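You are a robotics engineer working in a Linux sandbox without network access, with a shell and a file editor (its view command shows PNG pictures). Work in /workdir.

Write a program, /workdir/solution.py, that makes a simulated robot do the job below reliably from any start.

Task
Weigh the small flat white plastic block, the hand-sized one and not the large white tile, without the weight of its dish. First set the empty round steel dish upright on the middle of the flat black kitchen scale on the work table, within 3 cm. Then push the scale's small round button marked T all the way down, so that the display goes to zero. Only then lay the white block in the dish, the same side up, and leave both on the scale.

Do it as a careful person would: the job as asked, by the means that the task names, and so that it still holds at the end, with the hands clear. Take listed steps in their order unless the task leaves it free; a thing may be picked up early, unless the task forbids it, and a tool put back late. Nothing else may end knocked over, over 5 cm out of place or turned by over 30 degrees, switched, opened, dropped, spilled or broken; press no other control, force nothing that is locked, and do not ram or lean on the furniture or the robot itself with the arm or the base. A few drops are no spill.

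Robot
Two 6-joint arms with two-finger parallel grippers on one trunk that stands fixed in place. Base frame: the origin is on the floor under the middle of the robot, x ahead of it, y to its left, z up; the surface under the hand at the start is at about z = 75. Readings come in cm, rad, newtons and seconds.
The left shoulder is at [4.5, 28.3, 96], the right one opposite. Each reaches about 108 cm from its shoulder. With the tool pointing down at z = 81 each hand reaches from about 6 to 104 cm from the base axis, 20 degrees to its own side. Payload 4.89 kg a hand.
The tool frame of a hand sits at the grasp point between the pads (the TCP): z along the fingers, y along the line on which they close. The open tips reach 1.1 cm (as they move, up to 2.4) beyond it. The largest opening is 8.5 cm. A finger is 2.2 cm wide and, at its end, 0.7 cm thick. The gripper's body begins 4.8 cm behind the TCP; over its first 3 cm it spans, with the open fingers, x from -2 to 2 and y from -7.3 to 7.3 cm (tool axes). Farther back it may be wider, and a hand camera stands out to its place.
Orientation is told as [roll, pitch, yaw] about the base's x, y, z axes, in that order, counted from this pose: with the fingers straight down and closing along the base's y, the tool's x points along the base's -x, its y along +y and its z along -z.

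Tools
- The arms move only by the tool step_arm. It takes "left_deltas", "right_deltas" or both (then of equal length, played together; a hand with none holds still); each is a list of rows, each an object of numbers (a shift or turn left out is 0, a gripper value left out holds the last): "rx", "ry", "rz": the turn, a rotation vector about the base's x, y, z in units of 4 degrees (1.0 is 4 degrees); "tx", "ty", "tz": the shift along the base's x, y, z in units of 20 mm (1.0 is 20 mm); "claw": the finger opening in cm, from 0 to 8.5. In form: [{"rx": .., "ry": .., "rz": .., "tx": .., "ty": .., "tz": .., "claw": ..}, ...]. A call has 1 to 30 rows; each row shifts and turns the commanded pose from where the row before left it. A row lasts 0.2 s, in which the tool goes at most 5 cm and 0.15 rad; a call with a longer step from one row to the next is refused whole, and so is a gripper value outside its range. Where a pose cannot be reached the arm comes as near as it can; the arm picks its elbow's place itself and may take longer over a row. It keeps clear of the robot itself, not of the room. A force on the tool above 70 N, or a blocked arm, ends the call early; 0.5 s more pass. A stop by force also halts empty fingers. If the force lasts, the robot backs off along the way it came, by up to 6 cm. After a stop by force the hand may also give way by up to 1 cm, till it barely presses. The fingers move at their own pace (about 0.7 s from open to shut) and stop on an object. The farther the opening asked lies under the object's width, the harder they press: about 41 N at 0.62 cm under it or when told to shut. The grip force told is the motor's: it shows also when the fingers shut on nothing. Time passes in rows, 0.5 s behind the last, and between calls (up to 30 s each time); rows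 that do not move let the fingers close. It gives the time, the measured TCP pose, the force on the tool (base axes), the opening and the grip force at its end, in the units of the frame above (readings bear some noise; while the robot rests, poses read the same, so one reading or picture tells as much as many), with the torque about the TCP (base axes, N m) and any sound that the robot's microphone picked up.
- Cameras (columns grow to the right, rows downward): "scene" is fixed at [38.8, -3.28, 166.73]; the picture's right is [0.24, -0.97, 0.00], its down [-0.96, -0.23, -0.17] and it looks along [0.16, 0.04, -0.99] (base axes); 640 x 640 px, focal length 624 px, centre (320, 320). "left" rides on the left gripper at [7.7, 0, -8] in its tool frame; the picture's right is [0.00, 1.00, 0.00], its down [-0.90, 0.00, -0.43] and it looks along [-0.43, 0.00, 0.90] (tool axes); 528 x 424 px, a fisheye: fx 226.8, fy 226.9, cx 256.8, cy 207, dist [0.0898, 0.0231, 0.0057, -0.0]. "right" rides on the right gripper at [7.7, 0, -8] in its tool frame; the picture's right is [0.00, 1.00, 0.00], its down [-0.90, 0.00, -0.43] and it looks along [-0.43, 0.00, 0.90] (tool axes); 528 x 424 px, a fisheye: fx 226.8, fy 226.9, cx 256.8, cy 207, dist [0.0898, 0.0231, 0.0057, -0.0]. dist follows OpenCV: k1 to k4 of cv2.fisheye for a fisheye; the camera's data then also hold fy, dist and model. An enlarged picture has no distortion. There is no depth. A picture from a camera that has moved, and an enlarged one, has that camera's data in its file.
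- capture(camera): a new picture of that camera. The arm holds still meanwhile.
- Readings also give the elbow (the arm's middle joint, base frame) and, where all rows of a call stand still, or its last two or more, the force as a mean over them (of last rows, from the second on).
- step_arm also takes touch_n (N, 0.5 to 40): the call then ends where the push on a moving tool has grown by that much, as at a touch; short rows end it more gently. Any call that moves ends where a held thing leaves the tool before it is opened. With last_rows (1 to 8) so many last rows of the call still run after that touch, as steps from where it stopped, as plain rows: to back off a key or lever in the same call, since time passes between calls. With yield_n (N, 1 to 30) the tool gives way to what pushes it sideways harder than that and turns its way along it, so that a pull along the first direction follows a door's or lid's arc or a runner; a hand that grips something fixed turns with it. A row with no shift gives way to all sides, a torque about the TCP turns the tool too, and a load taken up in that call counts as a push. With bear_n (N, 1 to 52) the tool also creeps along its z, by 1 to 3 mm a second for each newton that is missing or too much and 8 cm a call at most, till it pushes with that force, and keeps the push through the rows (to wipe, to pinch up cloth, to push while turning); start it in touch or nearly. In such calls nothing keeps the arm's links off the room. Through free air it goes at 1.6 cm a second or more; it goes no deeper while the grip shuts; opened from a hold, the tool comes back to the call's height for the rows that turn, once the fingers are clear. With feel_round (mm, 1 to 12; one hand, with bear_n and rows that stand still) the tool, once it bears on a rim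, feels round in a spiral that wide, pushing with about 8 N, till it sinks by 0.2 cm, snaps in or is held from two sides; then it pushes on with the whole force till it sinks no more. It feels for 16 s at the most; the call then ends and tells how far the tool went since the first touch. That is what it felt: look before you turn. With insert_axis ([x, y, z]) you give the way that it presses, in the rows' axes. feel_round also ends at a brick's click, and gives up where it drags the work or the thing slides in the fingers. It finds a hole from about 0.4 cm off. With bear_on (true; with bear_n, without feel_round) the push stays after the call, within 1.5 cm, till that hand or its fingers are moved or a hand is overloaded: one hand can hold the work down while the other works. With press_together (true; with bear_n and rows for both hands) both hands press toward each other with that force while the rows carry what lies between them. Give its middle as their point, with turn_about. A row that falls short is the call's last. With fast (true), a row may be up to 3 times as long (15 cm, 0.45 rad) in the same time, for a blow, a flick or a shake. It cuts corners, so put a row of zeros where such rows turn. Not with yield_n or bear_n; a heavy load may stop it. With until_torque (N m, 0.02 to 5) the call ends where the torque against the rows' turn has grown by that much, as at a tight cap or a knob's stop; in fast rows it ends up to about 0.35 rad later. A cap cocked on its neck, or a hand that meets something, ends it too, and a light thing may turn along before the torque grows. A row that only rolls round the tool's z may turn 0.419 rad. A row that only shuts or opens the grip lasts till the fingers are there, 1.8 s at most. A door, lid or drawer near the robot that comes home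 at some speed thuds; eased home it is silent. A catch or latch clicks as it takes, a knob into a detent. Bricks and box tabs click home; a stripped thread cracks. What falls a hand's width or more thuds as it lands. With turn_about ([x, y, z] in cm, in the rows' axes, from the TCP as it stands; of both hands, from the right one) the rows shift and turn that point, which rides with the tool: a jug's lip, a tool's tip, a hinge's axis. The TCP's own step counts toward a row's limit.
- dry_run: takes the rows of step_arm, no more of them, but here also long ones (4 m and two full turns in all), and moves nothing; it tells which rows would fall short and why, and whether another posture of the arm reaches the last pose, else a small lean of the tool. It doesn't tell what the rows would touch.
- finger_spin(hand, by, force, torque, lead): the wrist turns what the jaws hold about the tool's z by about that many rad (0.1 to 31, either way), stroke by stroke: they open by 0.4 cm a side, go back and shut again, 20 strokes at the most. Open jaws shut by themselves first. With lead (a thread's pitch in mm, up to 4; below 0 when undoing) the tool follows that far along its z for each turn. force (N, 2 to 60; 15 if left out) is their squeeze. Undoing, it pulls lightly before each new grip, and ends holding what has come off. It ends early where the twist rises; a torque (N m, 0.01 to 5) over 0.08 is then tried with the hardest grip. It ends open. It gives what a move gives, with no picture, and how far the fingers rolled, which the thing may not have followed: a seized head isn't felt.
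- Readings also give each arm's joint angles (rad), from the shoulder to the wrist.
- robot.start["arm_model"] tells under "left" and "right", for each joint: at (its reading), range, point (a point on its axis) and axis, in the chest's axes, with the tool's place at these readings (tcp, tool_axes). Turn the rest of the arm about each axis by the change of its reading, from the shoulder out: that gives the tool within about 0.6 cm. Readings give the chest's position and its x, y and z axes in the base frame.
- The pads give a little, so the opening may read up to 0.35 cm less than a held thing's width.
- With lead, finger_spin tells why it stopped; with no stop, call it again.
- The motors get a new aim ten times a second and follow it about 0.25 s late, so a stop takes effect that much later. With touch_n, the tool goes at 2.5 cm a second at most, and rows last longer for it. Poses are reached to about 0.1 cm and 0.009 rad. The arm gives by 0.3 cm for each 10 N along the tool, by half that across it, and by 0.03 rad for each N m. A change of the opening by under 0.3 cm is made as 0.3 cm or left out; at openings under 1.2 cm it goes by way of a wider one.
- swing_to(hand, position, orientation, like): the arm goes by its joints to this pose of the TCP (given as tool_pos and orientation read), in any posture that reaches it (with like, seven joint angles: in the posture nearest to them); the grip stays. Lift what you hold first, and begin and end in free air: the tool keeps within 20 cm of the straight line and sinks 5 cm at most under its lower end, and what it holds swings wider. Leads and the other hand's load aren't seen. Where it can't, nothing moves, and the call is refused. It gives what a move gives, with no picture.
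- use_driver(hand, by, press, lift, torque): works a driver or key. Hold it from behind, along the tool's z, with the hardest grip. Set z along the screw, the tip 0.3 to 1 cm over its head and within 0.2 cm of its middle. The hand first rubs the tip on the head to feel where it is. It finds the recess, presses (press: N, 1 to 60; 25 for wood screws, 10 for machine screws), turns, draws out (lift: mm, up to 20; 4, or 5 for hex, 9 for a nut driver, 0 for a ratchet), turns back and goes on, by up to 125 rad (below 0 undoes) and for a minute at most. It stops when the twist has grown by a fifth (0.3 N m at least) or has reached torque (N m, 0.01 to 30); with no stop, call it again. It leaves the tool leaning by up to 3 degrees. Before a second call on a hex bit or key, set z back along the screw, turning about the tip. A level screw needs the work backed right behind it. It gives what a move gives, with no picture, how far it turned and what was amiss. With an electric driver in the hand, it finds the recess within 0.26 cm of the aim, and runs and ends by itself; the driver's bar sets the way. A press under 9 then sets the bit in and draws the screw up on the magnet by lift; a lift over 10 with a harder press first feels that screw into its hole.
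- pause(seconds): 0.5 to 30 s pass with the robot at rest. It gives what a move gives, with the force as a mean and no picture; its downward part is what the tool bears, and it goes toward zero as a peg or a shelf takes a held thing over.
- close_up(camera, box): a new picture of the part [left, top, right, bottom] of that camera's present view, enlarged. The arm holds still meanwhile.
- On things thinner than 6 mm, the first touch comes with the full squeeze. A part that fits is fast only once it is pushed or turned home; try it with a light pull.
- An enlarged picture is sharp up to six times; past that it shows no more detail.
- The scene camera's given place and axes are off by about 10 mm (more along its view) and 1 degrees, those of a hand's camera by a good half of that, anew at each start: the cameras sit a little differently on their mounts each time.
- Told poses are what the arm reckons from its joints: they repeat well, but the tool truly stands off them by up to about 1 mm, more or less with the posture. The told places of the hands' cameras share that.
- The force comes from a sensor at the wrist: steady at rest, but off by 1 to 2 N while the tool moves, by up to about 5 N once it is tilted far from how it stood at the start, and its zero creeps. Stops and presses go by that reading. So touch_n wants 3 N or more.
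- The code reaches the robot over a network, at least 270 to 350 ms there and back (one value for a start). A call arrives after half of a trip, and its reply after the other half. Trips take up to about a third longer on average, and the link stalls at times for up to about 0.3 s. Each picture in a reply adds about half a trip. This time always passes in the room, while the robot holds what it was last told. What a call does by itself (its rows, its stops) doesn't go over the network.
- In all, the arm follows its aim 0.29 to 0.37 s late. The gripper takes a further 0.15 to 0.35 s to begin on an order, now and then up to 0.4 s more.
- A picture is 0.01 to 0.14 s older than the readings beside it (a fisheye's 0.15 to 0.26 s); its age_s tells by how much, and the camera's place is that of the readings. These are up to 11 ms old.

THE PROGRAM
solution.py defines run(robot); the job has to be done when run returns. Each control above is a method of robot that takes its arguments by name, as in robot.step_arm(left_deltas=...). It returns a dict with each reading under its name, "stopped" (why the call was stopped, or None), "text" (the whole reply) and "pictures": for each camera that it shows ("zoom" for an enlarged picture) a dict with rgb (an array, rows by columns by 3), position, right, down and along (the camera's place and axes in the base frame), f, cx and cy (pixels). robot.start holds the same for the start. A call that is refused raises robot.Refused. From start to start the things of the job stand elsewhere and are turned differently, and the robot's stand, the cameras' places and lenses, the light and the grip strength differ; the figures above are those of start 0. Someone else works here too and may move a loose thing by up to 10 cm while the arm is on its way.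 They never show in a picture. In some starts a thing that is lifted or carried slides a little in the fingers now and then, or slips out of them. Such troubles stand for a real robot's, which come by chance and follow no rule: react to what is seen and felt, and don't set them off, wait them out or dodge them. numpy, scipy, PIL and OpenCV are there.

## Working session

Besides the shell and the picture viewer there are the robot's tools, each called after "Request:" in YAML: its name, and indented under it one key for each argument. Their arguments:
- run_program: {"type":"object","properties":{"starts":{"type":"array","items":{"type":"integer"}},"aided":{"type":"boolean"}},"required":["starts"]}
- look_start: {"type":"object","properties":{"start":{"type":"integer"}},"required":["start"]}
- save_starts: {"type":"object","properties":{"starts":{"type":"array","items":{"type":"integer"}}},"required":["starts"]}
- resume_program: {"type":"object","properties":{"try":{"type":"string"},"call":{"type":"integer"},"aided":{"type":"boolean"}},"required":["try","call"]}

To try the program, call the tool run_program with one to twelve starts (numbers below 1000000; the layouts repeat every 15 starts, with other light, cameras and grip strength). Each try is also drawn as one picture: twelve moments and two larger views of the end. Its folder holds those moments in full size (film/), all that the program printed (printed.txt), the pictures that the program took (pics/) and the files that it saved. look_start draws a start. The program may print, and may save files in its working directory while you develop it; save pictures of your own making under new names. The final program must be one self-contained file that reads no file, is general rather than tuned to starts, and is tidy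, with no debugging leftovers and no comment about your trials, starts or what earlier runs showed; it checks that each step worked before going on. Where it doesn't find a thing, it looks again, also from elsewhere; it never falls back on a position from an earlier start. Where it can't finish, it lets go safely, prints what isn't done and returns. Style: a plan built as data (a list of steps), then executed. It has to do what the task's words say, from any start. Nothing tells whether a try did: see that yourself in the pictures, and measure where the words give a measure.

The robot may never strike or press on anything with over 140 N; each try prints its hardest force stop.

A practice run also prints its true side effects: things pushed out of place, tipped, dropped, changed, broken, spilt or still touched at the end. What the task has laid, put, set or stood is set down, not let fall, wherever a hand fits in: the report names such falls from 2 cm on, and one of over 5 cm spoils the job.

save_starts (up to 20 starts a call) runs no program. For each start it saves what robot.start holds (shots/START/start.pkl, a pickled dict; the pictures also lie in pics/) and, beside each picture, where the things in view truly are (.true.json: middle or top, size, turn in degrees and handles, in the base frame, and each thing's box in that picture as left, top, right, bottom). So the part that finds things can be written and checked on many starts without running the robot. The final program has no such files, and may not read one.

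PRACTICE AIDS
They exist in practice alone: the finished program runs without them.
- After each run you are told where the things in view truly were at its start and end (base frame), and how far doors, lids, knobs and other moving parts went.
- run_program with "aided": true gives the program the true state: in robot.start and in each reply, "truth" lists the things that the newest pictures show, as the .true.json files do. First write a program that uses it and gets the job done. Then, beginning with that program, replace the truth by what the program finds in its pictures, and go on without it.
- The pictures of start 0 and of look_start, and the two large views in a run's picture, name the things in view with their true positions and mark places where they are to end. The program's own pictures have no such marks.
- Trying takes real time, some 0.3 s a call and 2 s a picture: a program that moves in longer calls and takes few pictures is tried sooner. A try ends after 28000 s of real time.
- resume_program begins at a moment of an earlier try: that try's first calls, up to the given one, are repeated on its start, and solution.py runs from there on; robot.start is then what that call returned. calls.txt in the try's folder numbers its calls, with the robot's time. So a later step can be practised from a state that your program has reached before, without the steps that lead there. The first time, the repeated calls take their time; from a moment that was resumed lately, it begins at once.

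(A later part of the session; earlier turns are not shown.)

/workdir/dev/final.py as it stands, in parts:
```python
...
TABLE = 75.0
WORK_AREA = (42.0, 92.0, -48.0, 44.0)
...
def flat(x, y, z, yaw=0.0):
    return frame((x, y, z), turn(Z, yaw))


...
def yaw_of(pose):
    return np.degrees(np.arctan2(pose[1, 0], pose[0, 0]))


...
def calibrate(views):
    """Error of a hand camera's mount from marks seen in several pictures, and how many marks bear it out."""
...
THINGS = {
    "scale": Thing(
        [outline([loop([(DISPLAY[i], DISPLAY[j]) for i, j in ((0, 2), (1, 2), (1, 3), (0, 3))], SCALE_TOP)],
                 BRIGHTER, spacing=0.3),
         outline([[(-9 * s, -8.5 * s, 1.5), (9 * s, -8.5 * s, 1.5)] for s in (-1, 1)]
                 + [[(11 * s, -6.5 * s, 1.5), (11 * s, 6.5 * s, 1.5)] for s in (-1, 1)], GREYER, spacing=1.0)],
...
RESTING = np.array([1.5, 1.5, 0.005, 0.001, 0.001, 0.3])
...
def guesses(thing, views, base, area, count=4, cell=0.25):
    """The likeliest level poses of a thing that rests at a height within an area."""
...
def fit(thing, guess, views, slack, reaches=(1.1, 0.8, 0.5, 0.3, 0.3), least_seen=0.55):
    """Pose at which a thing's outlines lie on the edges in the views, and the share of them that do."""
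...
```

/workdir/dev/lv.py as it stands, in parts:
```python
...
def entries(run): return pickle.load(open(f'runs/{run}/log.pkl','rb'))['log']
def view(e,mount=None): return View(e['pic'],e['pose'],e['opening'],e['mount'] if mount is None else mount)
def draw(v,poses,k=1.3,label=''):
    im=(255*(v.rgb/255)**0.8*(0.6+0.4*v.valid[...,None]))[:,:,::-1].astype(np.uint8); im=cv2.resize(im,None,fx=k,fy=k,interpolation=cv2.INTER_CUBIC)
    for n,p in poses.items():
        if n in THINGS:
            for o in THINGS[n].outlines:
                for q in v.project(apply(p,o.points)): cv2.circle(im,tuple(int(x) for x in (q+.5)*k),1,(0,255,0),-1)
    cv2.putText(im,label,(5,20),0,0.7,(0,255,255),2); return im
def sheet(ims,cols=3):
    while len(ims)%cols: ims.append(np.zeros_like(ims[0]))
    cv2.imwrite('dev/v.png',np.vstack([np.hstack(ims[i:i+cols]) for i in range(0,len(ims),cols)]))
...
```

```bash
cd /workdir && grep -v '^          fit' runs/015_start34/dev.txt | cut -c1-170 | sed -n '/STEP lay the block/,$p' | grep -v '^   #.* l 4 ' | head -150
```

```text
STEP lay the block in the dish
   #51 t118 l 5   [59.97, 11.86, 91.79] [ 0. -0.  0.] F [0.2, 0.7, 0.1] w 8.0 
   #52 t122 l 15   [55.97, -16.04, 83.59] [  0. -20.  -3.] F [-0.1, 1.6, -0.2] w 8.0 
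   #54 picture
      fit block 1 [ 57.89 -23.26  75.  ] y-91 t0.0 sup 0.12 ERR [-0.21  5.14 -0.  ] tilt 0 dyaw 1.9
      fit block 1 [ 57.53 -22.45  75.  ] y-92 t0.0 sup 0.44 ERR [-0.57  5.95 -0.  ] tilt 0 dyaw 1.2
SETBACK the block is not where it was
STEP look again at what has moved
   #55 t126 l 7   [55.21, -21.24, 89.86] [ -0. -24. -35.] F [0.2, 1.2, -0.1] w 8.0 
   #57 picture
   #58 t133 l 13   [55.01, -24.88, 89.91] [ -0. -24.  30.] F [0.0, 2.0, -1.0] w 8.48 
   #59 picture
      FIND block [ 57.87 -28.48  75.  ] y-93 t0.0 ERR [-0.23 -0.08 -0.  ] tilt 0 dyaw -0.5
STEP lay the block in the dish
   #61 t138 l 7   [55.88, -28.35, 80.58] [  0. -20.  -3.] F [0.0, 1.3, 0.4] w 8.0 
   #62 picture
      fit block 1 [ 57.88 -28.48  75.  ] y-93 t0.0 sup 0.99 ERR [-0.22 -0.08 -0.  ] tilt 0 dyaw -0.5
      fit block 1 [ 57.87 -28.48  75.  ] y-93 t0.0 sup 0.99 ERR [-0.23 -0.08 -0.  ] tilt 0 dyaw -0.6
   #63 t141 l 7 {'touch_n': 6.0}  [57.11, -28.46, 77.34] [  0. -20.  -3.] F [-0.1, 1.0, 0.0] w 8.0 
   #66 picture
      LOAD block [ 57.95 -28.53  76.89] y-93 t0.8 sups 0.99 0.99 slid [ 0.1 -0.1 -0.1] [ 1. -0.  0.] ERR [-0.15 -0.04 -0.01] tilt 0 dyaw -0.4
   #67 t148 l 22   [56.58, -21.49, 79.43] [  0. -20.  -4.] F [-0.3, 1.1, -0.2] w 5.0 stopped in row 8 (left hand): the held thing left the tool; the commanded pose is now
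SETBACK the arm was stopped: stopped in row 8 (left hand): the held thing left the tool; the commanded pose is now the measured one
   #69 t153 l 6   [55.38, -21.43, 82.67] [  0. -20.  -4.] F [-0.1, 1.5, 0.0] w 7.4 
STEP look again at what has moved
   #71 t159 l 13   [60.2, 10.23, 91.82] [ -0.  -0. -35.] F [0.3, 0.2, -0.1] w 7.4 
   #72 t161 l 7   [70.11, 17.31, 91.84] [  0.   0. -35.] F [0.0, 0.2, 0.2] w 7.4 
   #74 picture
   #75 t167 l 13   [70.34, 20.5, 91.82] [ 0.  0. 30.] F [0.2, 0.7, 0.3] w 8.48 
   #76 picture
      FIND dish [67.73 18.98 76.8 ] y0 t0.0 ERR [ 0.03 -0.12  0.  ] tilt 0
      FIND scale [65.95 18.86 75.  ] y0 t0.0 ERR [-0.05 -0.14  0.  ] tilt 0
   #77 t172 l 8   [60.3, 13.47, 98.82] [ 0.  0. 30.] F [0.2, 0.7, -0.6] w 8.48 
   #78 t176 l 15   [55.29, -14.7, 92.23] [ -0. -12.  10.] F [-0.2, 1.3, -0.4] w 8.48 
   #80 picture
   #81 t179 l 1   [57.28, -21.63, 92.22] [  0. -12.   5.] F [0.0, 1.2, -0.1] w 8.48 
   #82 picture
      FIND block [ 58.04 -25.74  75.  ] y-90 t0.0 ERR [-0.16 -0.04  0.  ] tilt 0 dyaw 0.3
STEP lay the block in the dish
   #84 t184 l 7   [56.03, -25.74, 80.63] [  0. -20.  -0.] F [0.5, 1.7, 0.1] w 8.0 
   #85 picture
      fit block 1 [ 57.96 -25.77  75.  ] y-91 t0.0 sup 0.99 ERR [-0.24 -0.07 -0.  ] tilt 0 dyaw 0.2
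      fit block 1 [ 57.96 -25.77  75.  ] y-90 t0.0 sup 0.99 ERR [-0.24 -0.07 -0.  ] tilt 0 dyaw 0.2
   #86 t187 l 7 {'touch_n': 6.0}  [57.1, -25.74, 77.3] [ -1. -20.  -1.] F [-0.4, 1.1, -0.3] w 8.0 
   #89 picture
      LOAD block [ 58.07 -25.8   76.89] y-91 t0.6 sups 0.99 0.99 slid [ 0.1 -0.  -0.1] [ 1. -0. -0.] ERR [-0.13 -0.1  -0.11] tilt 0 dyaw 0.1
   #90 t197 l 20   [55.1, -3.01, 79.31] [ -0. -20.  -1.] F [-0.1, 0.8, -0.7] w 6.12 
   #91 t200 l 7   [57.09, 4.07, 79.32] [ -0. -20.  -1.] F [0.2, 1.5, -1.4] w 6.12 
   #92 t201 l 3   [57.05, 4.07, 82.26] [ -0. -20.  -1.] F [0.1, 0.7, -1.6] w 6.12 
   #93 t204 l 7   [61.28, 10.94, 87.07] [ -0. -20.  -1.] F [-0.2, 1.6, -1.2] w 6.12 
DROP {'done': True, 'name': 'block', 'left': 9.813298201839306} [62.26 10.86 84.65] y-91 t0.6
SETBACK the arm was stopped: emulated slip
   #97 t213 l 6   [60.06, 11.04, 90.25] [ -1. -20.  -0.] F [-0.1, 1.3, -0.4] w 7.44 
STEP look again at what has moved
   #98 t215 l 8   [70.19, 17.18, 91.86] [  0.  -0. -35.] F [-0.4, 0.9, 0.3] w 7.44 
   #100 picture
   #101 t222 l 13   [70.25, 20.44, 91.75] [ 0. -0. 30.] F [-0.1, 0.4, -0.2] w 8.52 
   #102 picture
      FIND dish [67.73 19.   76.8 ] y-0 t0.0 ERR [ 0.03 -0.1   0.  ] tilt 0
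      FIND scale [65.94 18.89 75.  ] y0 t0.0 ERR [-0.06 -0.11  0.  ] tilt 0
   #103 t225 l 7   [64.18, 13.16, 99.66] [-0.  0. 50.] F [0.2, 0.6, 0.5] w 8.52 
   #104 picture
   #105 t230 l 17   [64.72, 9.13, 99.61] [  0.   0. -35.] F [0.4, 1.0, 0.4] w 8.52 
   #106 picture
      FIND block [62.4   0.44 75.  ] y86 t0.0 ERR [-0.5  -0.16  0.  ] tilt 180 dyaw 4.1
   #107 t233 l 7   [59.59, 2.34, 89.95] [  0. -24. -35.] F [-0.1, 1.8, 0.1] w 8.52 
   #108 picture
   #109 t236 l 5   [59.16, 1.06, 89.9] [  0. -24. -10.] F [0.0, 1.5, -0.3] w 8.52 
   #110 picture
      FIND block [62.35  0.45 75.  ] y86 t0.0 ERR [-0.55 -0.15 -0.  ] tilt 180 dyaw 4.2
STEP slide the block to where the fingers fit round it
STEP lay the block in the dish
   #112 t241 l 5   [58.72, 0.68, 80.71] [  0. -30.  -4.] F [-0.3, 2.3, -0.3] w 8.04 
   #113 picture
      fit block 1 [62.27  0.48 75.  ] y85 t0.0 sup 0.83 ERR [-0.63 -0.12 -0.  ] tilt 180 dyaw 3.1
      fit block 1 [62.27  0.47 75.  ] y86 t0.0 sup 0.83 ERR [-0.63 -0.13 -0.  ] tilt 180 dyaw 3.3
   #114 t244 l 8 {'touch_n': 6.0}  [60.62, 0.59, 77.25] [  0. -30.  -4.] F [-0.7, 2.1, -0.5] w 8.04 
   #117 picture
      LOAD block [62.05  0.62 77.08] y84 t3.6 sups 0.95 0.97 slid [-0.2  0.1  0.1] [-3.  1. -1.] ERR [-0.83  0.16  0.08] tilt 180 dyaw 1.6
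   #118 t252 l 9   [60.57, 7.53, 86.21] [  0. -30.  -4.] F [-0.1, 1.8, -1.9] w 6.12 
   #119 t255 l 11   [66.25, 19.03, 84.37] [  4. -31.  -6.] F [-0.4, 1.8, -2.0] w 6.12 
   #120 picture
      LOAD block [67.73 19.18 82.29] y83 t1.1 sups 0.95 0.95 slid [-0.  0.  0.] [-1.  0. -0.] ERR [-0.87  0.2   0.09] tilt 176 dyaw 2.1
      fit dish 1 [67.65 18.97 76.8 ] y-0 t0.0 sup 0.87 ERR [-0.05 -0.13  0.  ] tilt 0
      fit dish 1 [67.65 18.96 76.8 ] y-0 t0.0 sup 0.87 ERR [-0.05 -0.14  0.  ] tilt 0
   #121 t257 l 1   [66.15, 18.99, 84.36] [  5. -31.  -6.] F [-0.1, 2.2, -1.1] w 6.12 
   #122 t261 l 30 {'touch_n': 4.0}  [66.13, 18.93, 81.74] [  5. -32.  -6.] F [-0.4, 2.7, 0.7] w 6.08 stopped in row 16 (left hand): the force on the tool changed by as mu
   #123 t262 l 2   [66.12, 18.95, 82.48] [  5. -31.  -7.] F [-1.1, 2.2, -2.0] w 6.08 
   #124 t265 l 7   [66.22, 18.78, 82.51] [  5. -32.   2.] F [-0.1, 2.5, -1.6] w 6.08 
   #125 t267 l 21 {'touch_n': 4.0}  [66.19, 18.77, 81.74] [  5. -32.   2.] F [-0.1, 2.6, -0.6] w 6.08 stopped in row 7 (left hand): the force on the tool changed by as mu
   #126 t269 l 2   [66.22, 18.77, 82.51] [  5. -32.   2.] F [-0.6, 2.3, -2.0] w 6.08 
   #127 t272 l 13   [66.13, 19.08, 82.5] [  5. -31. -15.] F [-0.2, 2.2, -1.1] w 6.08 
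   #128 t274 l 21 {'touch_n': 4.0}  [66.15, 19.13, 81.74] [  5. -32. -15.] F [-0.7, 2.2, -0.8] w 6.08 stopped in row 7 (left hand): the force on the tool changed by as mu
   #129 t276 l 2   [66.13, 19.13, 82.53] [  5. -31. -15.] F [-0.7, 2.7, -1.9] w 6.08 
   #130 t278 l 7   [66.17, 18.95, 82.47] [  5. -31.  -6.] F [-0.2, 3.0, -1.5] w 6.08 
   #131 t280 l 21 {'touch_n': 4.0}  [66.14, 18.89, 81.73] [  5. -32.  -6.] F [-0.3, 2.4, -0.2] w 6.08 stopped in row 7 (left hand): the force on the tool changed by as mu
   #133 t285 l 6   [64.14, 18.78, 84.97] [  5. -31.  -7.] F [-0.3, 2.6, -1.0] w 7.44 
STEP look again at what has moved
   #134 t288 l 9   [70.08, 17.27, 91.86] [  0.   0. -35.] F [-0.2, 0.5, 0.7] w 7.44 
   #136 picture
   #137 t294 l 13   [70.27, 20.5, 91.76] [-0.  0. 30.] F [0.1, 0.8, 0.2] w 8.52 
   #138 picture
      FIND block [68.4  18.59 79.32] y83 t17.3 ERR [-0.3  -0.24 -0.31] tilt 166 dyaw 2.7
      FIND dish [67.76 18.97 76.8 ] y0 t0.0 ERR [ 0.06 -0.13  0.  ] tilt 0
      FIND scale [65.96 18.87 75.  ] y-0 t0.0 ERR [-0.04 -0.13  0.  ] tilt 0
STEP lay the block in the dish
   #140 t301 l 8   [67.87, 19.06, 84.81] [-4. -7. -6.] F [0.0, 0.9, -0.1] w 8.04 
   #141 picture
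      fit block 1 [68.23 18.61 79.32] y84 t17.3 sup 0.85 ERR [-0.46 -0.22 -0.31] tilt 166 dyaw 3.2
      fit block 1 [68.23 18.61 79.32] y84 t17.3 sup 0.86 ERR [-0.46 -0.22 -0.31] tilt 166 dyaw 3.3
   #142 t304 l 7 {'touch_n': 6.0}  [68.06, 18.82, 81.64] [-4. -7. -6.] F [-0.3, 1.6, 0.3] w 8.04 
   #144 t308 l 3   [68.08, 18.74, 83.1] [-5. -7. -6.] F [-0.2, 1.4, -1.0] w 6.16 
   #145 picture
      LOAD block [68.15 18.6  80.61] y88 t17.4 sups 0.72 0.73 slid [-0.  -0.  -0.1] [-0. -0.  4.] ERR [-0.55  0.06 -0.42] tilt 167 dyaw 8.3
   #146 t310 l 6   [68.37, 19.06, 84.67] [-1. 10. -7.] F [0.7, 0.7, 0.0] w 6.16 
   #147 picture
      LOAD block [67.76 19.2  82.26] y88 t0.7 sups 0.73 0.74 slid [0.  0.1 0. ] [ 0. -0.  1.] ERR [-0.55  0.09 -0.24] tilt 176 dyaw 10.0
      fit dish 1 [67.73 18.96 76.8 ] y0 t0.0 sup 0.84 ERR [ 0.03 -0.14  0.  ] tilt 0
      fit dish 1 [67.72 18.95 76.8 ] y-0 t0.0 sup 0.86 ERR [ 0.02 -0.15  0.  ] tilt 0
   #148 t312 l 1   [68.37, 19.03, 84.69] [-2. 10. -7.] F [0.4, 0.6, -0.4] w 6.16 
   #149 t316 l 30 {'touch_n': 4.0}  [68.3, 19.02, 81.94] [-2. 10. -7.] F [-0.1, 0.4, -0.4] w 6.16 stopped in row 17 (left hand): the force on the tool changed by as much 
   #150 t318 l 2   [68.3, 19.02, 82.7] [-2. 10. -7.] F [-0.2, 0.8, 0.0] w 6.16 
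   #151 t320 l 6   [68.34, 19.15, 82.69] [-2. 11.  1.] F [0.7, 0.1, -0.2] w 6.16 
   #152 t323 l 20 {'touch_n': 4.0}  [68.29, 19.16, 81.59] [-2. 10.  1.] F [-2.8, 1.1, 1.4] w 6.16 stopped in row 8 (left hand): the force on the tool changed by as much a
   #153 t324 l 2   [68.33, 19.08, 82.36] [-2. 10.  1.] F [-0.5, -0.1, -0.9] w 6.16 
   #154 t328 l 13   [68.37, 18.95, 82.39] [ -2.  11. -16.] F [0.8, 0.4, -0.5] w 6.16 
   #155 t330 l 19 {'touch_n': 4.0}  [68.38, 18.94, 81.44] [ -2.  11. -16.] F [0.8, 0.2, 0.4] w 6.16 stopped in row 8 (left hand): the force on the tool changed by as much
   #156 t331 l 2   [68.39, 18.94, 82.27] [ -2.  11. -16.] F [0.3, 0.9, -0.7] w 6.16 
   #157 t334 l 18 {'touch_n': 4.0}  [68.38, 18.95, 81.45] [ -2.  11. -16.] F [0.3, 0.6, 0.9] w 6.16 stopped in row 7 (left hand): the force on the tool changed by as much
   #159 t338 l 5   [68.97, 18.93, 84.67] [ -2.  11. -16.] F [0.0, 0.3, 0.6] w 7.48 
STEP look again at what has moved
   #160 t340 l 5   [70.15, 17.22, 91.79] [  0.   0. -35.] F [0.2, 1.2, 0.3] w 7.48 
   #162 picture
   #163 t346 l 13   [70.32, 20.38, 91.82] [ 0. -0. 30.] F [0.3, 0.4, 0.5] w 8.52 
   #164 picture
      FIND block [67.76 18.9  79.19] y74 t6.8 ERR [-0.57 -0.02 -0.12] tilt 179 dyaw 4.3
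      FIND dish [67.95 18.48 76.8 ] y0 t0.0 ERR [-0.05 -0.12  0.  ] tilt 0
      FIND scale [65.95 18.91 75.  ] y0 t0.0 ERR [-0.05 -0.09  0.  ] tilt 0
STEP take the hand clear and see that all still holds
   #165 t352 l 15   [44.01, 22.06, 101.93] [ -0. -20.   0.] F [-0.2, 1.9, -0.5] w 8.52 
   #166 picture
      fit scale 1 [65.91 18.8  75.  ] y-0 t0.0 sup 0.82 ERR [-0.09 -0.2   0.  ] tilt 0
      fit scale 1 [65.91 18.82 75.  ] y-0 t0.0 sup 0.82 ERR [-0.09 -0.18  0.  ] tilt 0
      fit dish 1 [67.76 18.42 76.8 ] y-0 t0.0 sup 0.76 ERR [-0.24 -0.18  0.  ] tilt 0
      fit dish 1 [67.75 18.43 76.8 ] y-0 t0.0 sup 0.76 ERR [-0.25 -0.17  0.  ] tilt 0
      fit block 1 [67.54 18.98 79.19] y73 t6.8 sup 0.89 ERR [-0.79  0.06 -0.12] tilt 179 dyaw 3.5
      fit block 1 [67.53 18.98 79.19] y73 t6.8 sup 0.89 ERR [-0.8   0.06 -0.12] tilt 179 dyaw 3.6
```

View /workdir/runs/015_start34/film.png

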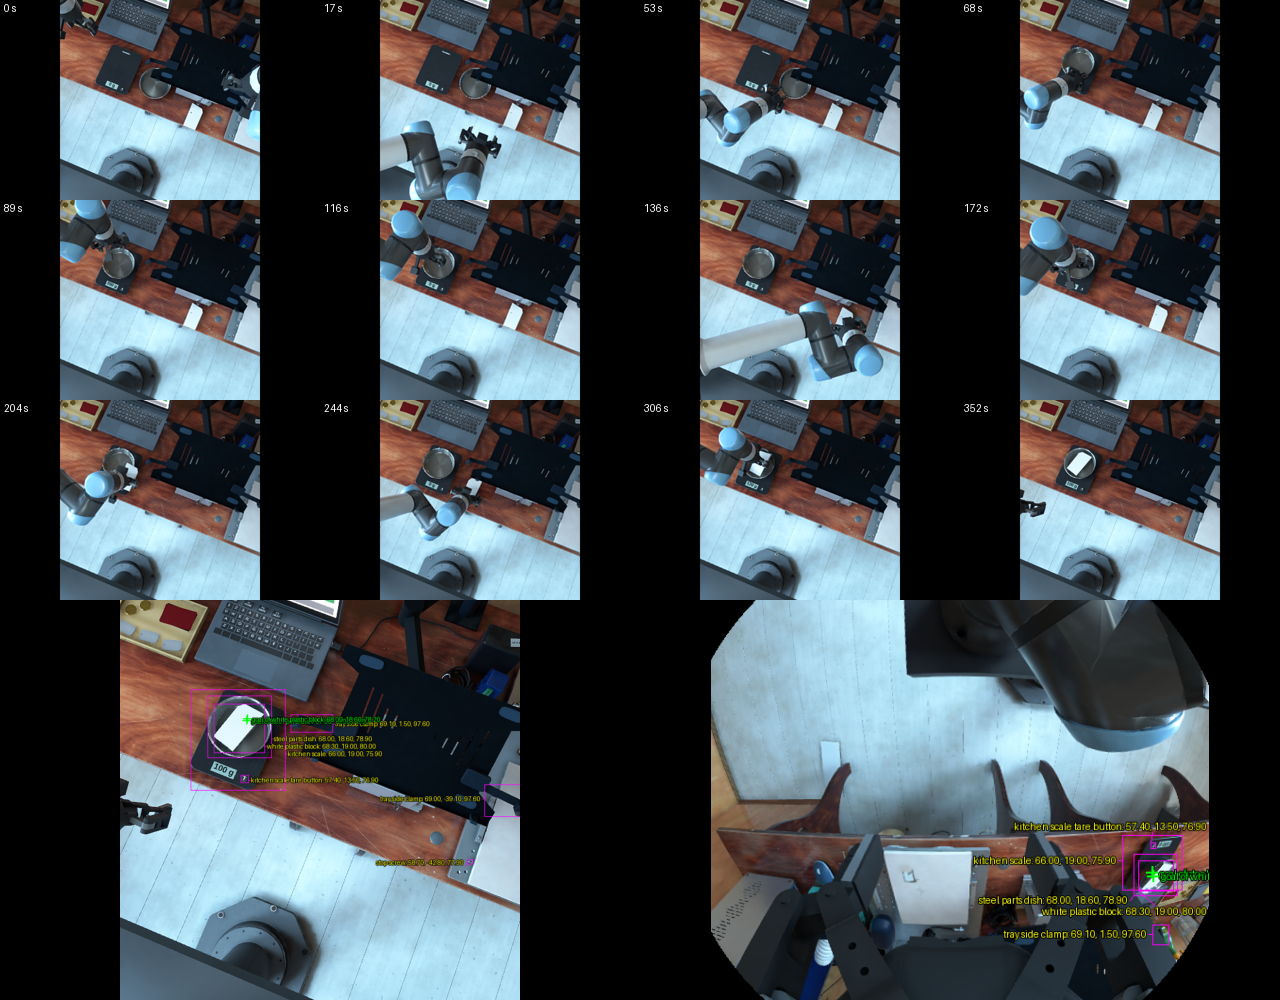

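```bash
cd /workdir && cut -c1-150 runs/015_start22/dev.txt | sed -n '1,/STEP set the dish/p' | grep -v '^   #' | grep -v 'fit \(dish\|block\|locker\)' | head -40; echo ...; grep -v '^          fit' runs/015_start22/dev.txt | sed -n '/^DROP/,$p' | grep -v '^   #.* l [0-9]*   \|picture\|^   #.* l 4  [0-9]' | cut -c1-150 | head -60
```

```text
STEP find the scale, the dish and the block
      MOUNT 80 [-0.48  0.25 -0.41] [0.49 0.23 0.33]
      FIND locker [ 70.8  -14.49  75.  ] y-0 t0.0 
          fit scale 4 [71.07 24.06 75.  ] y0 t0.0 sup 0.81 ERR [0.07 0.06 0.  ] tilt 0
          fit scale 4 [54.  24.6 75. ] y176 t0.0 sup 0.54 ERR [-17.    0.6  -0. ] tilt 0
          fit scale 4 [71.07 24.06 75.  ] y0 t0.0 sup 0.81 ERR [0.07 0.06 0.  ] tilt 0
          fit scale 4 [71.07 24.05 75.  ] y0 t0.0 sup 0.81 ERR [0.07 0.05 0.  ] tilt 0
      FIND scale [71.07 24.06 75.  ] y0 t0.0 ERR [0.07 0.06 0.  ] tilt 0
      MOUNT 156 [-0.38 -0.39  0.32] [0.43 0.13 0.07]
          fit scale 7 [70.08 23.91 75.  ] y0 t0.0 sup 0.46 ERR [-0.92 -0.09 -0.  ] tilt 0
          fit scale 7 [ 68.9  -41.69  75.  ] y-1 t0.0 sup 0.45 ERR [ -2.1  -65.69  -0.  ] tilt 0
          fit scale 7 [ 66.11 -48.29  75.  ] y-90 t0.0 sup 0.40 ERR [ -4.89 -72.29  -0.  ] tilt 0
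          fit scale 7 [ 68.89 -41.72  75.  ] y-1 t0.0 sup 0.46 ERR [ -2.11 -65.72  -0.  ] tilt 0
      FIND scale None 
SETBACK the scale was not found
STEP find the scale, the dish and the block
      MOUNT 98 [-0.4   0.17 -0.58] [0.41 0.14 0.34]
      FIND locker [ 70.78 -14.44  75.  ] y-0 t0.0 
          fit scale 4 [71.05 24.13 75.  ] y0 t0.0 sup 0.85 ERR [0.05 0.13 0.  ] tilt 0
          fit scale 4 [71.05 24.12 75.  ] y0 t0.0 sup 0.85 ERR [0.05 0.12 0.  ] tilt 0
          fit scale 4 [53.98 24.59 75.  ] y177 t0.0 sup 0.53 ERR [-17.02   0.6   -0.  ] tilt 0
          fit scale 4 [71.05 24.13 75.  ] y0 t0.0 sup 0.85 ERR [0.05 0.13 0.  ] tilt 0
      FIND scale [71.05 24.12 75.  ] y0 t0.0 ERR [0.05 0.12 0.  ] tilt 0
      MOUNT 172 [-0.41 -0.36 -0.37] [0.07 0.15 0.34]
          fit scale 7 [70.88 23.95 74.99] y0 t0.1 sup 0.83 ERR [-0.12 -0.05 -0.01] tilt 0
          fit scale 7 [53.78 23.84 75.  ] y-180 t0.1 sup 0.52 ERR [-17.22  -0.16  -0.  ] tilt 0
          fit scale 7 [70.88 23.95 74.99] y0 t0.1 sup 0.83 ERR [-0.12 -0.05 -0.01] tilt 0
          fit scale 7 [70.88 23.96 74.99] y0 t0.1 sup 0.83 ERR [-0.12 -0.04 -0.01] tilt 0
      FIND scale [70.88 23.96 74.99] y0 t0.1 ERR [-0.12 -0.04 -0.01] tilt 0
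      FIND dish [68.85  5.41 75.  ] y-0 t0.0 ERR [-0.25  0.11 -0.  ] tilt 0
      FIND block [ 61.56 -15.03  75.  ] y-158 t0.0 ERR [-0.14  0.27 -0.  ] tilt 0 dyaw 0.3
      FIND locker [ 70.51 -14.54  75.  ] y-0 t0.1 
STEP set the dish on the middle of the scale
...
DROP {'done': True, 'name': 'block', 'left': 14.747645579839844} [66.1  11.05 80.83] y-129 t0.6
SETBACK the arm was stopped: emulated slip
STEP look again at what has moved
      FIND dish [72.   23.92 76.8 ] y-0 t0.0 ERR [-0.2   0.12 -0.  ] tilt 0
      FIND scale [70.99 24.07 75.  ] y0 t0.0 ERR [-0.01  0.07 -0.  ] tilt 0
      FIND block [65.5  10.21 74.35] y-118 t7.3 ERR [ 0.07  0.12 -0.65] tilt 0 dyaw -0.5
STEP slide the block to where the fingers fit round it
      fit block 1 [65.27  9.74 74.35] y-116 t7.3 sup 0.67 ERR [-0.16 -0.35 -0.65] tilt 0 dyaw 1.6
      fit block 1 [65.44 10.34 74.35] y-125 t7.3 sup 0.61 ERR [ 0.    0.26 -0.65] tilt 0 dyaw -6.9
   #108 t245 l 16 {'touch_n': 4.0}  [64.8, 9.23, 78.25] [  1. -37.  63.] F [1.8, -2.3, 0.2] w 7.52 stopped in row 13 (left hand): the force on the too
SETBACK the fingers did not come down on the block
STEP look again at what has moved
      FIND block [65.45 10.22 74.46] y-118 t0.9 ERR [ 0.04  0.22 -0.54] tilt 0 dyaw -0.4
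STEP slide the block to where the fingers fit round it
      fit block 1 [65.5  10.25 74.46] y-119 t0.9 sup 0.93 ERR [ 0.09  0.25 -0.54] tilt 0 dyaw -1.6
      fit block 1 [65.5  10.25 74.46] y-119 t0.9 sup 0.93 ERR [ 0.09  0.26 -0.54] tilt 0 dyaw -1.6
   #120 t272 l 17 {'touch_n': 4.0}  [64.98, 9.8, 78.26] [ -1. -42.  61.] F [2.0, -2.3, 0.2] w 7.52 stopped in row 15 (left hand): the force on the too
   #121 t278 l 24 {'bear_n': 8.0}  [62.79, 7.43, 77.91] [ -1. -42.  33.] F [-2.9, -1.0, 13.2] w 8.52 
      FIND block [64.02  8.15 75.  ] y-134 t0.0 ERR [-0.18  0.15 -0.  ] tilt 0 dyaw -0.8
STEP lay the block in the dish
      fit block 1 [63.98  8.41 75.  ] y-134 t0.0 sup 0.93 ERR [-0.22  0.41 -0.  ] tilt 0 dyaw -0.7
      fit block 1 [63.98  8.42 75.  ] y-134 t0.0 sup 0.93 ERR [-0.22  0.42 -0.  ] tilt 0 dyaw -0.8
   #133 t299 l 7 {'touch_n': 6.0}  [63.5, 8.98, 77.29] [ -0. -20. -45.] F [-0.2, -0.6, 0.3] w 8.0 
      LOAD block [64.33  8.3  76.49] y-134 t0.8 sups 0.74 0.99 slid [ 0.4 -0.1 -0.5] [ 0. -1.  0.] ERR [ 0.02  0.2  -0.51] tilt 0 dyaw -0.3
SETBACK the arm was stopped: stopped in row 3 (left hand): the held thing left the tool; the commanded pose is now the measured one
STEP look again at what has moved
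      FIND dish [72.01 23.9  76.8 ] y-0 t0.0 ERR [-0.19  0.1  -0.  ] tilt 0
      FIND scale [71.01 24.09 75.  ] y0 t0.0 ERR [ 0.01  0.09 -0.  ] tilt 0
      FIND block [64.96  8.09 74.41] y-127 t2.5 ERR [ 0.16  0.06 -0.59] tilt 0 dyaw -0.2
STEP lay the block in the dish
      fit block 1 [64.78  8.27 74.41] y-127 t2.5 sup 0.98 ERR [-0.02  0.24 -0.59] tilt 0 dyaw 0.0
      fit block 1 [64.79  8.27 74.41] y-127 t2.5 sup 0.99 ERR [-0.01  0.24 -0.59] tilt 0 dyaw 0.1
   #155 t343 l 7 {'touch_n': 6.0}  [64.04, 8.62, 76.84] [  2. -19. -38.] F [-0.5, -0.4, 0.6] w 8.0 
      LOAD block [64.79  8.22 77.09] y-127 t1.4 sups 0.99 0.99 slid [-0.  -0.   0.1] [-2. -1. -1.] ERR [-0.02  0.31 -0.51] tilt 0 dyaw -0.3
SETBACK the arm was stopped: stopped in row 7 (left hand): the held thing left the tool; the commanded pose is now the measured one
STEP look again at what has moved
      FIND dish [71.99 23.9  76.8 ] y-0 t0.0 ERR [-0.21  0.1  -0.  ] tilt 0
      FIND scale [71.   24.08 75.  ] y0 t0.0 ERR [ 0.    0.08 -0.  ] tilt 0
      FIND block [66.   11.45 75.  ] y-96 t0.0 ERR [-0.1   0.05 -0.  ] tilt 0 dyaw -0.1
STEP slide the block to where the fingers fit round it
      fit block 1 [66.28 11.07 75.  ] y-96 t0.0 sup 0.48 ERR [ 0.18 -0.33 -0.  ] tilt 0 dyaw -0.1
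      fit block 1 [66.28 11.06 75.  ] y-96 t0.0 sup 0.48 ERR [ 0.18 -0.34 -0.  ] tilt 0 dyaw -0.5
SETBACK the block is not where it was
STEP look again at what has moved
      FIND block [65.79 11.43 75.  ] y-96 t0.0 ERR [-0.31  0.03 -0.  ] tilt 0 dyaw -0.0
STEP slide the block to where the fingers fit round it
      fit block 1 [65.65 11.15 75.  ] y-96 t0.0 sup 0.49 ERR [-0.45 -0.25 -0.  ] tilt 0 dyaw -0.4
      fit block 1 [66.26 11.09 75.  ] y-96 t0.0 sup 0.48 ERR [ 0.16 -0.31 -0.  ] tilt 0 dyaw -0.4
   #183 t404 l 14 {'touch_n': 4.0}  [65.68, 12.02, 78.11] [  0. -15. -96.] F [-0.4, 0.1, 0.9] w 7.48 stopped in row 14 (left hand): the force on the t
   #184 t410 l 25 {'bear_n': 8.0}  [62.78, 8.91, 78.05] [  0. -15. -66.] F [0.9, 1.1, 6.7] w 7.6 
      FIND block [63.23  8.67 75.  ] y-64 t0.0 ERR [-0.27  0.07 -0.  ] tilt 0 dyaw 1.9
STEP lay the block in the dish
      fit block 1 [63.09  8.44 75.  ] y-66 t0.0 sup 0.93 ERR [-0.41 -0.16 -0.  ] tilt 0 dyaw -0.5
      fit block 1 [63.09  8.44 75.  ] y-66 t0.0 sup 0.93 ERR [-0.41 -0.16 -0.  ] tilt 0 dyaw -0.6
   #196 t431 l 7 {'touch_n': 6.0}  [62.33, 8.11, 77.35] [  0. -20.  24.] F [0.9, -1.4, 0.4] w 8.0 
      LOAD block [63.31  8.68 76.48] y-66 t0.9 sups 0.98 0.98 slid [ 0.2  0.2 -0.5] [1. 0. 1.] ERR [-0.08  0.07 -0.52] tilt 0 dyaw 0.1
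      LOAD block [72.18 23.75 81.98] y-96 t0.7 sups 0.98 0.98 slid [ 0.2  0.  -0.3] [-0. -0. -1.] ERR [-0.13  0.15 -0.42] tilt 1 dyaw 0.3
      fit dish 1 [71.97 23.84 76.8 ] y0 t0.0 sup 0.61 ERR [-0.23  0.04 -0.  ] tilt 0
      fit dish 1 [71.99 23.93 76.8 ] y-0 t0.0 sup 0.60 ERR [-0.21  0.13 -0.  ] tilt 0
   #205 t450 l 28 {'touch_n': 4.0}  [70.74, 23.74, 82.07] [ -1. -19.  -6.] F [2.1, -0.4, -0.3] w 6.12 stopped in row 18 (left hand): the force on the 
```

```bash
cd /workdir && for s in 38 53; do echo == $s; grep -v '^          fit' runs/015_start$s/dev.txt | sed -n '/^DROP/,$p' | grep -v '^   #.* l [0-9]*   \|FIND scale\|fit scale' | cut -c1-150 | head -42; done; grep -h DROP runs/015_*/dev.txt
```

```text
== 38
DROP {'done': True, 'name': 'block', 'left': 8.639994996479846} [67.13  8.83 83.19] y-93 t0.4
   #62 t144 l 4  8.5 [66.36, 8.91, 85.62] [ -0. -20.  -3.] F [-0.7, -0.5, -0.1] w 8.51 
   #63 t146 l 4  5.0 [66.36, 8.9, 85.62] [ -0. -20.  -3.] F [-0.6, -0.4, -0.2] w 5.04 
SETBACK the arm was stopped: emulated slip
   #64 t149 l 4  7.4 [66.36, 8.91, 85.62] [ -0. -20.  -3.] F [-0.8, -0.7, -0.2] w 7.43 
STEP look again at what has moved
   #67 t156 l 4  8.5 [74.7, 12.33, 91.76] [  0.   0. -35.] F [-0.7, 0.2, 0.1] w 8.51 
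   #68 picture
   #70 picture
      FIND block [63.79  2.58 75.95] y-100 t18.3 ERR [ 0.08 -0.04  0.01] tilt 18 dyaw -1.0
      FIND dish [72.31 14.07 76.8 ] y-0 t0.0 ERR [ 0.01 -0.13  0.  ] tilt 0
   #72 picture
   #74 picture
      FIND block [63.68  2.34 75.82] y-99 t2.3 ERR [-0.02 -0.04 -0.08] tilt 18 dyaw -0.1
STEP lay the block in the dish
   #75 t174 l 4  8.0 [63.54, 2.62, 91.25] [ -0. -12. -15.] F [0.0, 0.5, -0.2] w 8.05 
   #77 picture
      fit block 1 [63.71  2.4  75.82] y-99 t2.3 sup 0.72 ERR [ 0.    0.03 -0.08] tilt 18 dyaw -0.7
      fit block 1 [63.86  2.38 75.82] y-99 t2.3 sup 0.71 ERR [ 0.16  0.01 -0.08] tilt 18 dyaw -0.8
   #78 t179 l 8 {'touch_n': 6.0}  [61.85, 2.83, 78.54] [ -2. -21.  -8.] F [-0.7, -1.4, 1.4] w 8.05 stopped in row 8 (left hand): the force on the tool
   #79 t181 l 4  5.0 [61.88, 3.08, 79.16] [ -1. -21.  -9.] F [-2.0, 6.6, 13.1] w 5.24 
SETBACK the fingers missed the block
   #80 t185 l 4  7.4 [61.85, 3.07, 79.2] [ -1. -21.  -9.] F [-0.8, -0.1, -0.2] w 7.43 
STEP look again at what has moved
   #84 t193 l 4  8.5 [74.86, 12.27, 91.82] [  0.   0. -35.] F [-0.4, 0.2, -0.4] w 8.51 
   #85 picture
   #87 picture
      FIND dish [72.3  14.07 76.8 ] y0 t0.0 ERR [-0.   -0.13 -0.  ] tilt 0
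   #89 picture
   #91 picture
      FIND block [63.66  2.22 75.66] y-98 t0.7 ERR [-0.04  0.03 -0.24] tilt 18 dyaw 0.0
STEP lay the block in the dish
   #92 t210 l 4  8.0 [63.55, 2.47, 91.13] [  0. -12. -15.] F [-0.6, 0.0, -0.3] w 8.05 
   #94 picture
      fit block 1 [63.43  2.32 75.66] y-98 t0.7 sup 0.84 ERR [-0.27  0.12 -0.24] tilt 18 dyaw -0.0
      fit block 1 [63.8   2.27 75.66] y-98 t0.7 sup 0.76 ERR [ 0.1   0.08 -0.24] tilt 18 dyaw -0.1
   #96 t217 l 7 {'touch_n': 6.0}  [61.49, 2.64, 78.44] [ -1. -20.  -8.] F [-0.6, -0.9, 1.5] w 8.05 stopped in row 7 (left hand): the force on the tool
SETBACK the fingers met something on the way to the block
STEP look again at what has moved
   #99 t223 l 4  8.5 [63.23, 2.39, 91.0] [  0. -12. -35.] F [-0.2, 0.5, -0.6] w 8.51 
   #100 picture
   #102 picture
== 53
DROP {'done': True, 'name': 'block', 'left': 14.5778929138685} [63.01  3.35 82.13] y-93 t0.5
   #59 t139 l 4  8.5 [62.24, 3.33, 84.48] [  0. -20.  -3.] F [0.3, 0.5, -0.4] w 8.5 
   #60 t141 l 4  5.0 [62.24, 3.33, 84.49] [  0. -20.  -3.] F [0.4, 0.6, -0.1] w 5.04 
SETBACK the arm was stopped: emulated slip
   #61 t144 l 4  7.4 [62.24, 3.33, 84.49] [  0. -20.  -3.] F [0.4, 0.7, 0.0] w 7.46 
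STEP look again at what has moved
   #64 t151 l 4  8.5 [74.95, 12.58, 91.83] [  0.   0. -35.] F [0.4, -0.1, -0.2] w 8.5 
   #65 picture
   #67 picture
      FIND dish [72.4  14.24 76.8 ] y0 t0.0 ERR [-0.1   0.04  0.  ] tilt 0
   #69 picture
   #71 picture
      FIND block [63.07  2.61 75.63] y-89 t1.6 ERR [ 0.08  0.13 -0.27] tilt 17 dyaw 0.3
STEP lay the block in the dish
   #72 t168 l 4  8.0 [65.51, 1.66, 97.18] [ -0.   0. -35.] F [0.1, 0.3, -0.6] w 8.05 
   #74 picture
      fit block 1 [62.91  2.64 75.63] y-90 t1.6 sup 0.84 ERR [-0.09  0.16 -0.27] tilt 17 dyaw 0.2
      fit block 1 [62.82  2.64 75.63] y-89 t1.6 sup 0.84 ERR [-0.18  0.16 -0.27] tilt 17 dyaw 0.2
   #75 t174 l 7 {'touch_n': 6.0}  [62.36, 2.64, 78.29] [ -1. -10.   1.] F [0.2, 0.2, 2.2] w 8.05 stopped in row 7 (left hand): the force on the tool c
SETBACK the fingers met something on the way to the block
STEP look again at what has moved
   #78 t182 l 4  8.5 [63.95, 5.48, 90.63] [-0.  0. 70.] F [0.1, 0.5, -0.3] w 8.5 
   #79 picture
   #81 picture
      FIND block [62.86  2.72 76.03] y-89 t17.6 ERR [-0.13  0.11  0.09] tilt 17 dyaw 0.2
STEP lay the block in the dish
   #82 t191 l 4  8.0 [62.7, 2.78, 90.98] [  0. -12. -35.] F [0.5, 1.1, 0.5] w 8.05 
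   #84 picture
      fit block 1 [62.81  2.64 76.03] y-89 t17.6 sup 0.98 ERR [-0.18  0.03  0.09] tilt 17 dyaw 0.4
      fit block 1 [62.81  2.64 76.03] y-89 t17.6 sup 0.98 ERR [-0.19  0.03  0.09] tilt 17 dyaw 0.4
   #85 t197 l 8 {'touch_n': 6.0}  [61.99, 1.95, 78.31] [ 19. -19.  -5.] F [1.2, 1.1, 0.9] w 8.05 
   #86 t199 l 4  5.0 [61.99, 1.94, 78.33] [ 19. -19.  -5.] F [1.5, 0.7, 0.6] w 6.12 
   #88 picture
      LOAD block [62.9   2.75 77.45] y-89 t18.0 sups 0.84 0.84 slid [ 0.1  0.1 -0.1] [ 0. -0.  0.] ERR [-0.09  0.03  0.02] tilt 18 dyaw -0.4
   #92 picture
      LOAD block [72.41 14.08 82.15] y-104 t0.6 sups 0.99 0.99 slid [-0. -0. -0.] [ 0. -0.  0.] ERR [-0.09  0.07  0.05] tilt 0 dyaw -0.3
      fit dish 1 [72.38 14.23 76.8 ] y0 t0.0 sup 0.82 ERR [-0.12  0.03  0.  ] tilt 0
      fit dish 1 [72.38 14.23 76.8 ] y0 t0.0 sup 0.82 ERR [-0.12  0.03  0.  ] tilt 0
   #93 t214 l 30 {'touch_n': 4.0}  [71.47, 14.26, 81.86] [ -0. -20. -14.] F [0.1, 0.7, 1.0] w 6.12 stopped in row 18 (left hand): the force on the too
   #96 t220 l 19 {'touch_n': 4.0}  [71.45, 14.16, 81.8] [ -1. -20.  -6.] F [0.8, 0.1, 0.5] w 6.12 stopped in row 7 (left hand): the force on the tool 
   #99 t227 l 19 {'touch_n': 4.0}  [71.51, 14.47, 81.52] [ -1. -19. -23.] F [0.2, 1.0, 0.9] w 6.12 stopped in row 8 (left hand): the force on the tool
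   #101 t231 l 18 {'touch_n': 4.0}  [71.51, 14.43, 81.51] [ -1. -20. -23.] F [0.6, 0.5, 0.2] w 6.12 stopped in row 7 (left hand): the force on the too
DROP {'done': True, 'name': 'block', 'left': 24.923861680759806} [61.05 -3.1  76.91] y-92 t0.8
DROP {'done': True, 'name': 'block', 'left': 14.747645579839844} [66.1  11.05 80.83] y-129 t0.6
DROP {'done': True, 'name': 'block', 'left': 17.314128974587575} [55.82 10.41 80.88] y-59 t0.9
DROP {'done': True, 'name': 'block', 'left': 9.813298201839306} [62.26 10.86 84.65] y-91 t0.6
DROP {'done': True, 'name': 'block', 'left': 8.639994996479846} [67.13  8.83 83.19] y-93 t0.4
DROP {'done': True, 'name': 'block', 'left': 14.5778929138685} [63.01  3.35 82.13] y-93 t0.5
```

```bash
cd /workdir && grep -n 'picture' runs/015_start22/dev.txt | head -14 | tr '\n' ' '; cat > /tmp/c1.py <<'EOF'
exec(open('dev/lv.py').read().split("if __name__")[0])
L=entries('015_start22')
ims=[]
for e in L[3:7]+L[11:13]:
    t=e['truth']['kitchen scale']['centre']; print(e['n'],t,e['truth']['steel parts dish']['centre'],e['pose'][:3,3],e['pic'].get('age_s'))
    ims.append(draw(view(e,L[14]['mount']),dict(scale=flat(*t[:2],75)),k=1.0,label=str(e['n'])))
sheet(ims)
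EOF
python3 /tmp/c1.py
```

```text
6:   #5 picture 8:   #7 picture 10:   #9 picture 12:   #11 picture 27:   #14 picture 29:   #16 picture 31:   #18 picture 41:   #20 picture 43:   #22 picture 45:   #24 picture 47:   #26 picture 62:   #29 picture 64:   #31 picture 66:   #33 picture 11 [71.0, 24.0, 75.9] [69.1, 5.3, 77.1] [ 45.03 -21.98  91.99] 0.18
14 [71.0, 24.0, 75.9] [69.1, 5.3, 77.1] [69.62 17.03 91.06] 0.177
16 [71.0, 24.0, 75.9] [69.1, 5.3, 77.1] [72.15 20.07 84.99] 0.181
18 [71.0, 24.0, 75.9] [69.1, 5.3, 77.1] [70.58 22.65 91.02] 0.184
29 [71.0, 24.0, 75.9] [69.1, 5.3, 77.1] [71.19 18.11 91.03] 0.17
31 [71.0, 24.0, 75.9] [69.1, 5.3, 77.1] [71.97 20.93 84.96] 0.203
```

View /workdir/dev/v.png

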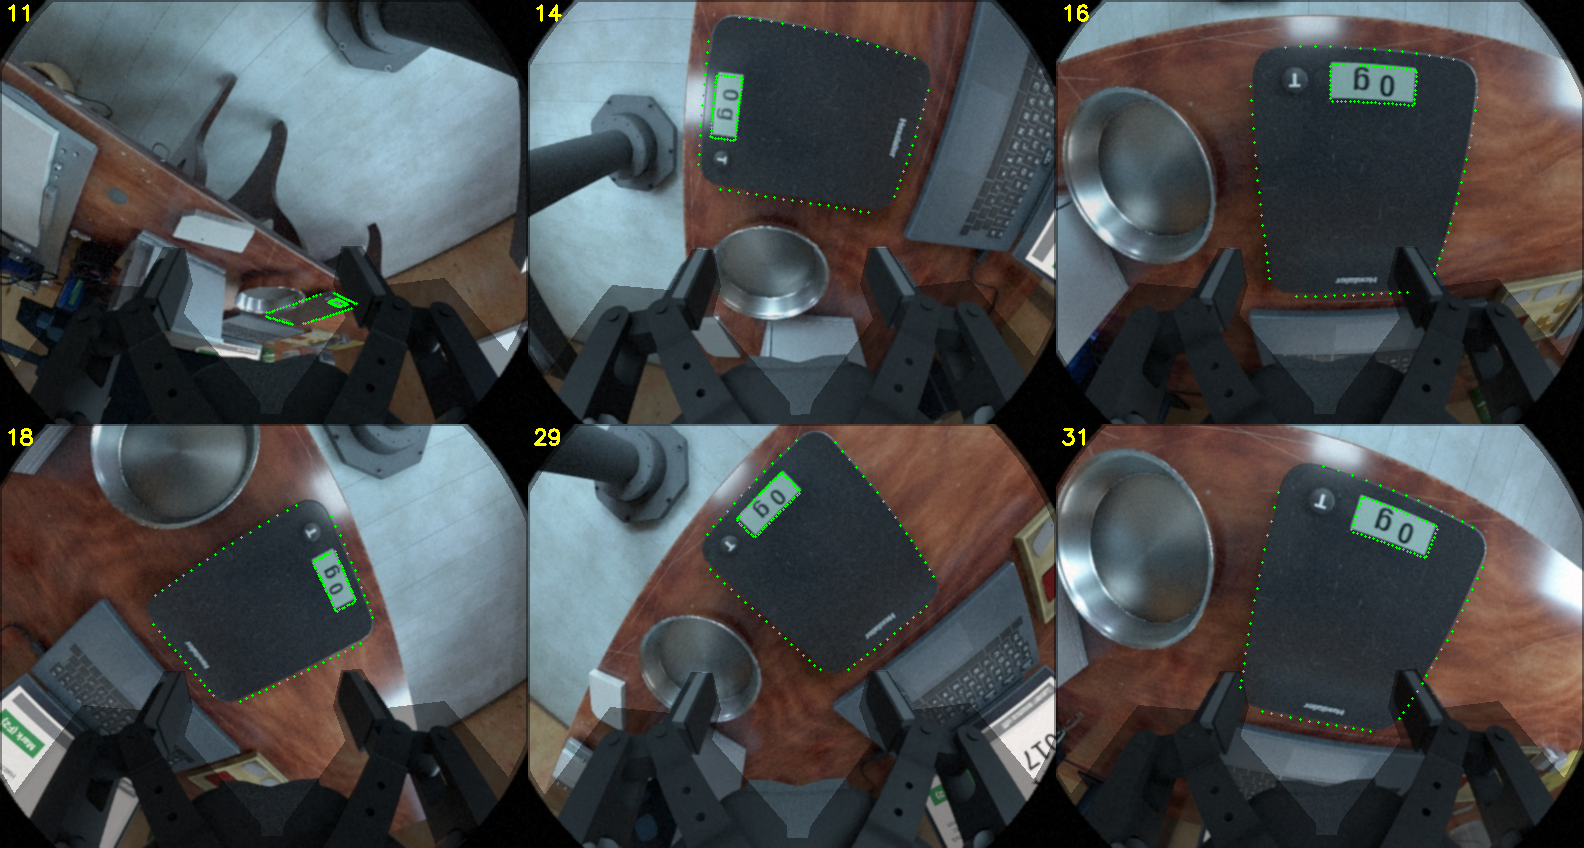

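```bash
cd /workdir && cat > /tmp/c2.py <<'EOF'
exec(open('dev/lv.py').read().split("if __name__")[0])
L=entries('015_start22')
for a in (0,7):
    vs=[view(e) for e in L[a:a+4]]
    m,n=calibrate(vs); print('4',m[:3],np.degrees(m[3:]),n)
    vs=[view(e,m) for e in L[a:a+7]]
    m,n=calibrate(vs); print('7',m[:3],np.degrees(m[3:]),n)
    for mm in (m,L[14]['mount']):
        vs=[view(e,mm) for e in L[a:a+7]]
        T=flat(71,24,75)
        p,s=fit(THINGS['scale'],T,vs,RESTING); print('  from truth',p[:3,3],s,[round(fit(THINGS['scale'],T,[v],RESTING)[1],2) for v in vs])
        print('  ',[(g[:2,3].round(1).tolist(),round(yaw_of(g)),round(s,2)) for g,s in guesses(THINGS['scale'],vs,TABLE,WORK_AREA)])
    print([ (e['pic']['f'],e['pic']['cx'],e['pic']['cy'],e['pic']['dist']) for e in L[:1]])
EOF
OMP_NUM_THREADS=1 python3 /tmp/c2.py
```

```text
4 [-0.48  0.25 -0.41] [0.49 0.23 0.33] 80
7 [-0.37 -0.39  0.3 ] [0.42 0.11 0.07] 156
  from truth [71.2  23.93 75.  ] 0.38525884848319375 [np.float64(0.9), np.float64(0.79), np.float64(0.76), np.float64(0.58), np.float64(0.66), np.float64(0.57), np.float64(0.72)]
   [([70.0, 23.8], 0, np.float64(0.43)), ([68.8, -41.5], 0, np.float64(0.39)), ([66.0, -48.0], -88, np.float64(0.31)), ([68.5, -43.5], -12, np.float64(0.3))]
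  from truth [70.85 23.97 74.99] 0.7725225645639531 [np.float64(0.91), np.float64(0.88), np.float64(0.8), np.float64(0.6), np.float64(0.86), np.float64(0.89), np.float64(0.9)]
   [([70.8, 24.0], 0, np.float64(0.77)), ([53.8, 24.0], 180, np.float64(0.44)), ([70.8, 22.0], -12, np.float64(0.42)), ([69.0, -42.2], 0, np.float64(0.41))]
[(226.8, 256.8, 207.0, array([ 0.09,  0.02,  0.01, -0.  ]))]
4 [-0.4   0.17 -0.58] [0.41 0.14 0.34] 98
7 [-0.36 -0.45 -0.08] [0.08 0.08 0.23] 178
  from truth [70.92 23.83 74.99] 0.7576747576777663 [np.float64(0.91), np.float64(0.9), np.float64(0.82), np.float64(0.58), np.float64(0.84), np.float64(0.79), np.float64(0.82)]
   [([70.8, 23.8], 0, np.float64(0.76)), ([53.8, 23.8], 180, np.float64(0.43)), ([70.8, 25.8], 12, np.float64(0.43)), ([70.5, 21.8], -12, np.float64(0.41))]
  from truth [70.88 23.96 74.99] 0.8312381558179304 [np.float64(0.91), np.float64(0.9), np.float64(0.82), np.float64(0.6), np.float64(0.91), np.float64(0.92), np.float64(0.86)]
   [([70.8, 24.0], 0, np.float64(0.83)), ([53.8, 24.0], 180, np.float64(0.47)), ([70.8, 22.0], -12, np.float64(0.47)), ([70.8, 26.0], 12, np.float64(0.46))]
[(226.8, 256.8, 207.0, array([ 0.09,  0.02,  0.01, -0.  ]))]
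```

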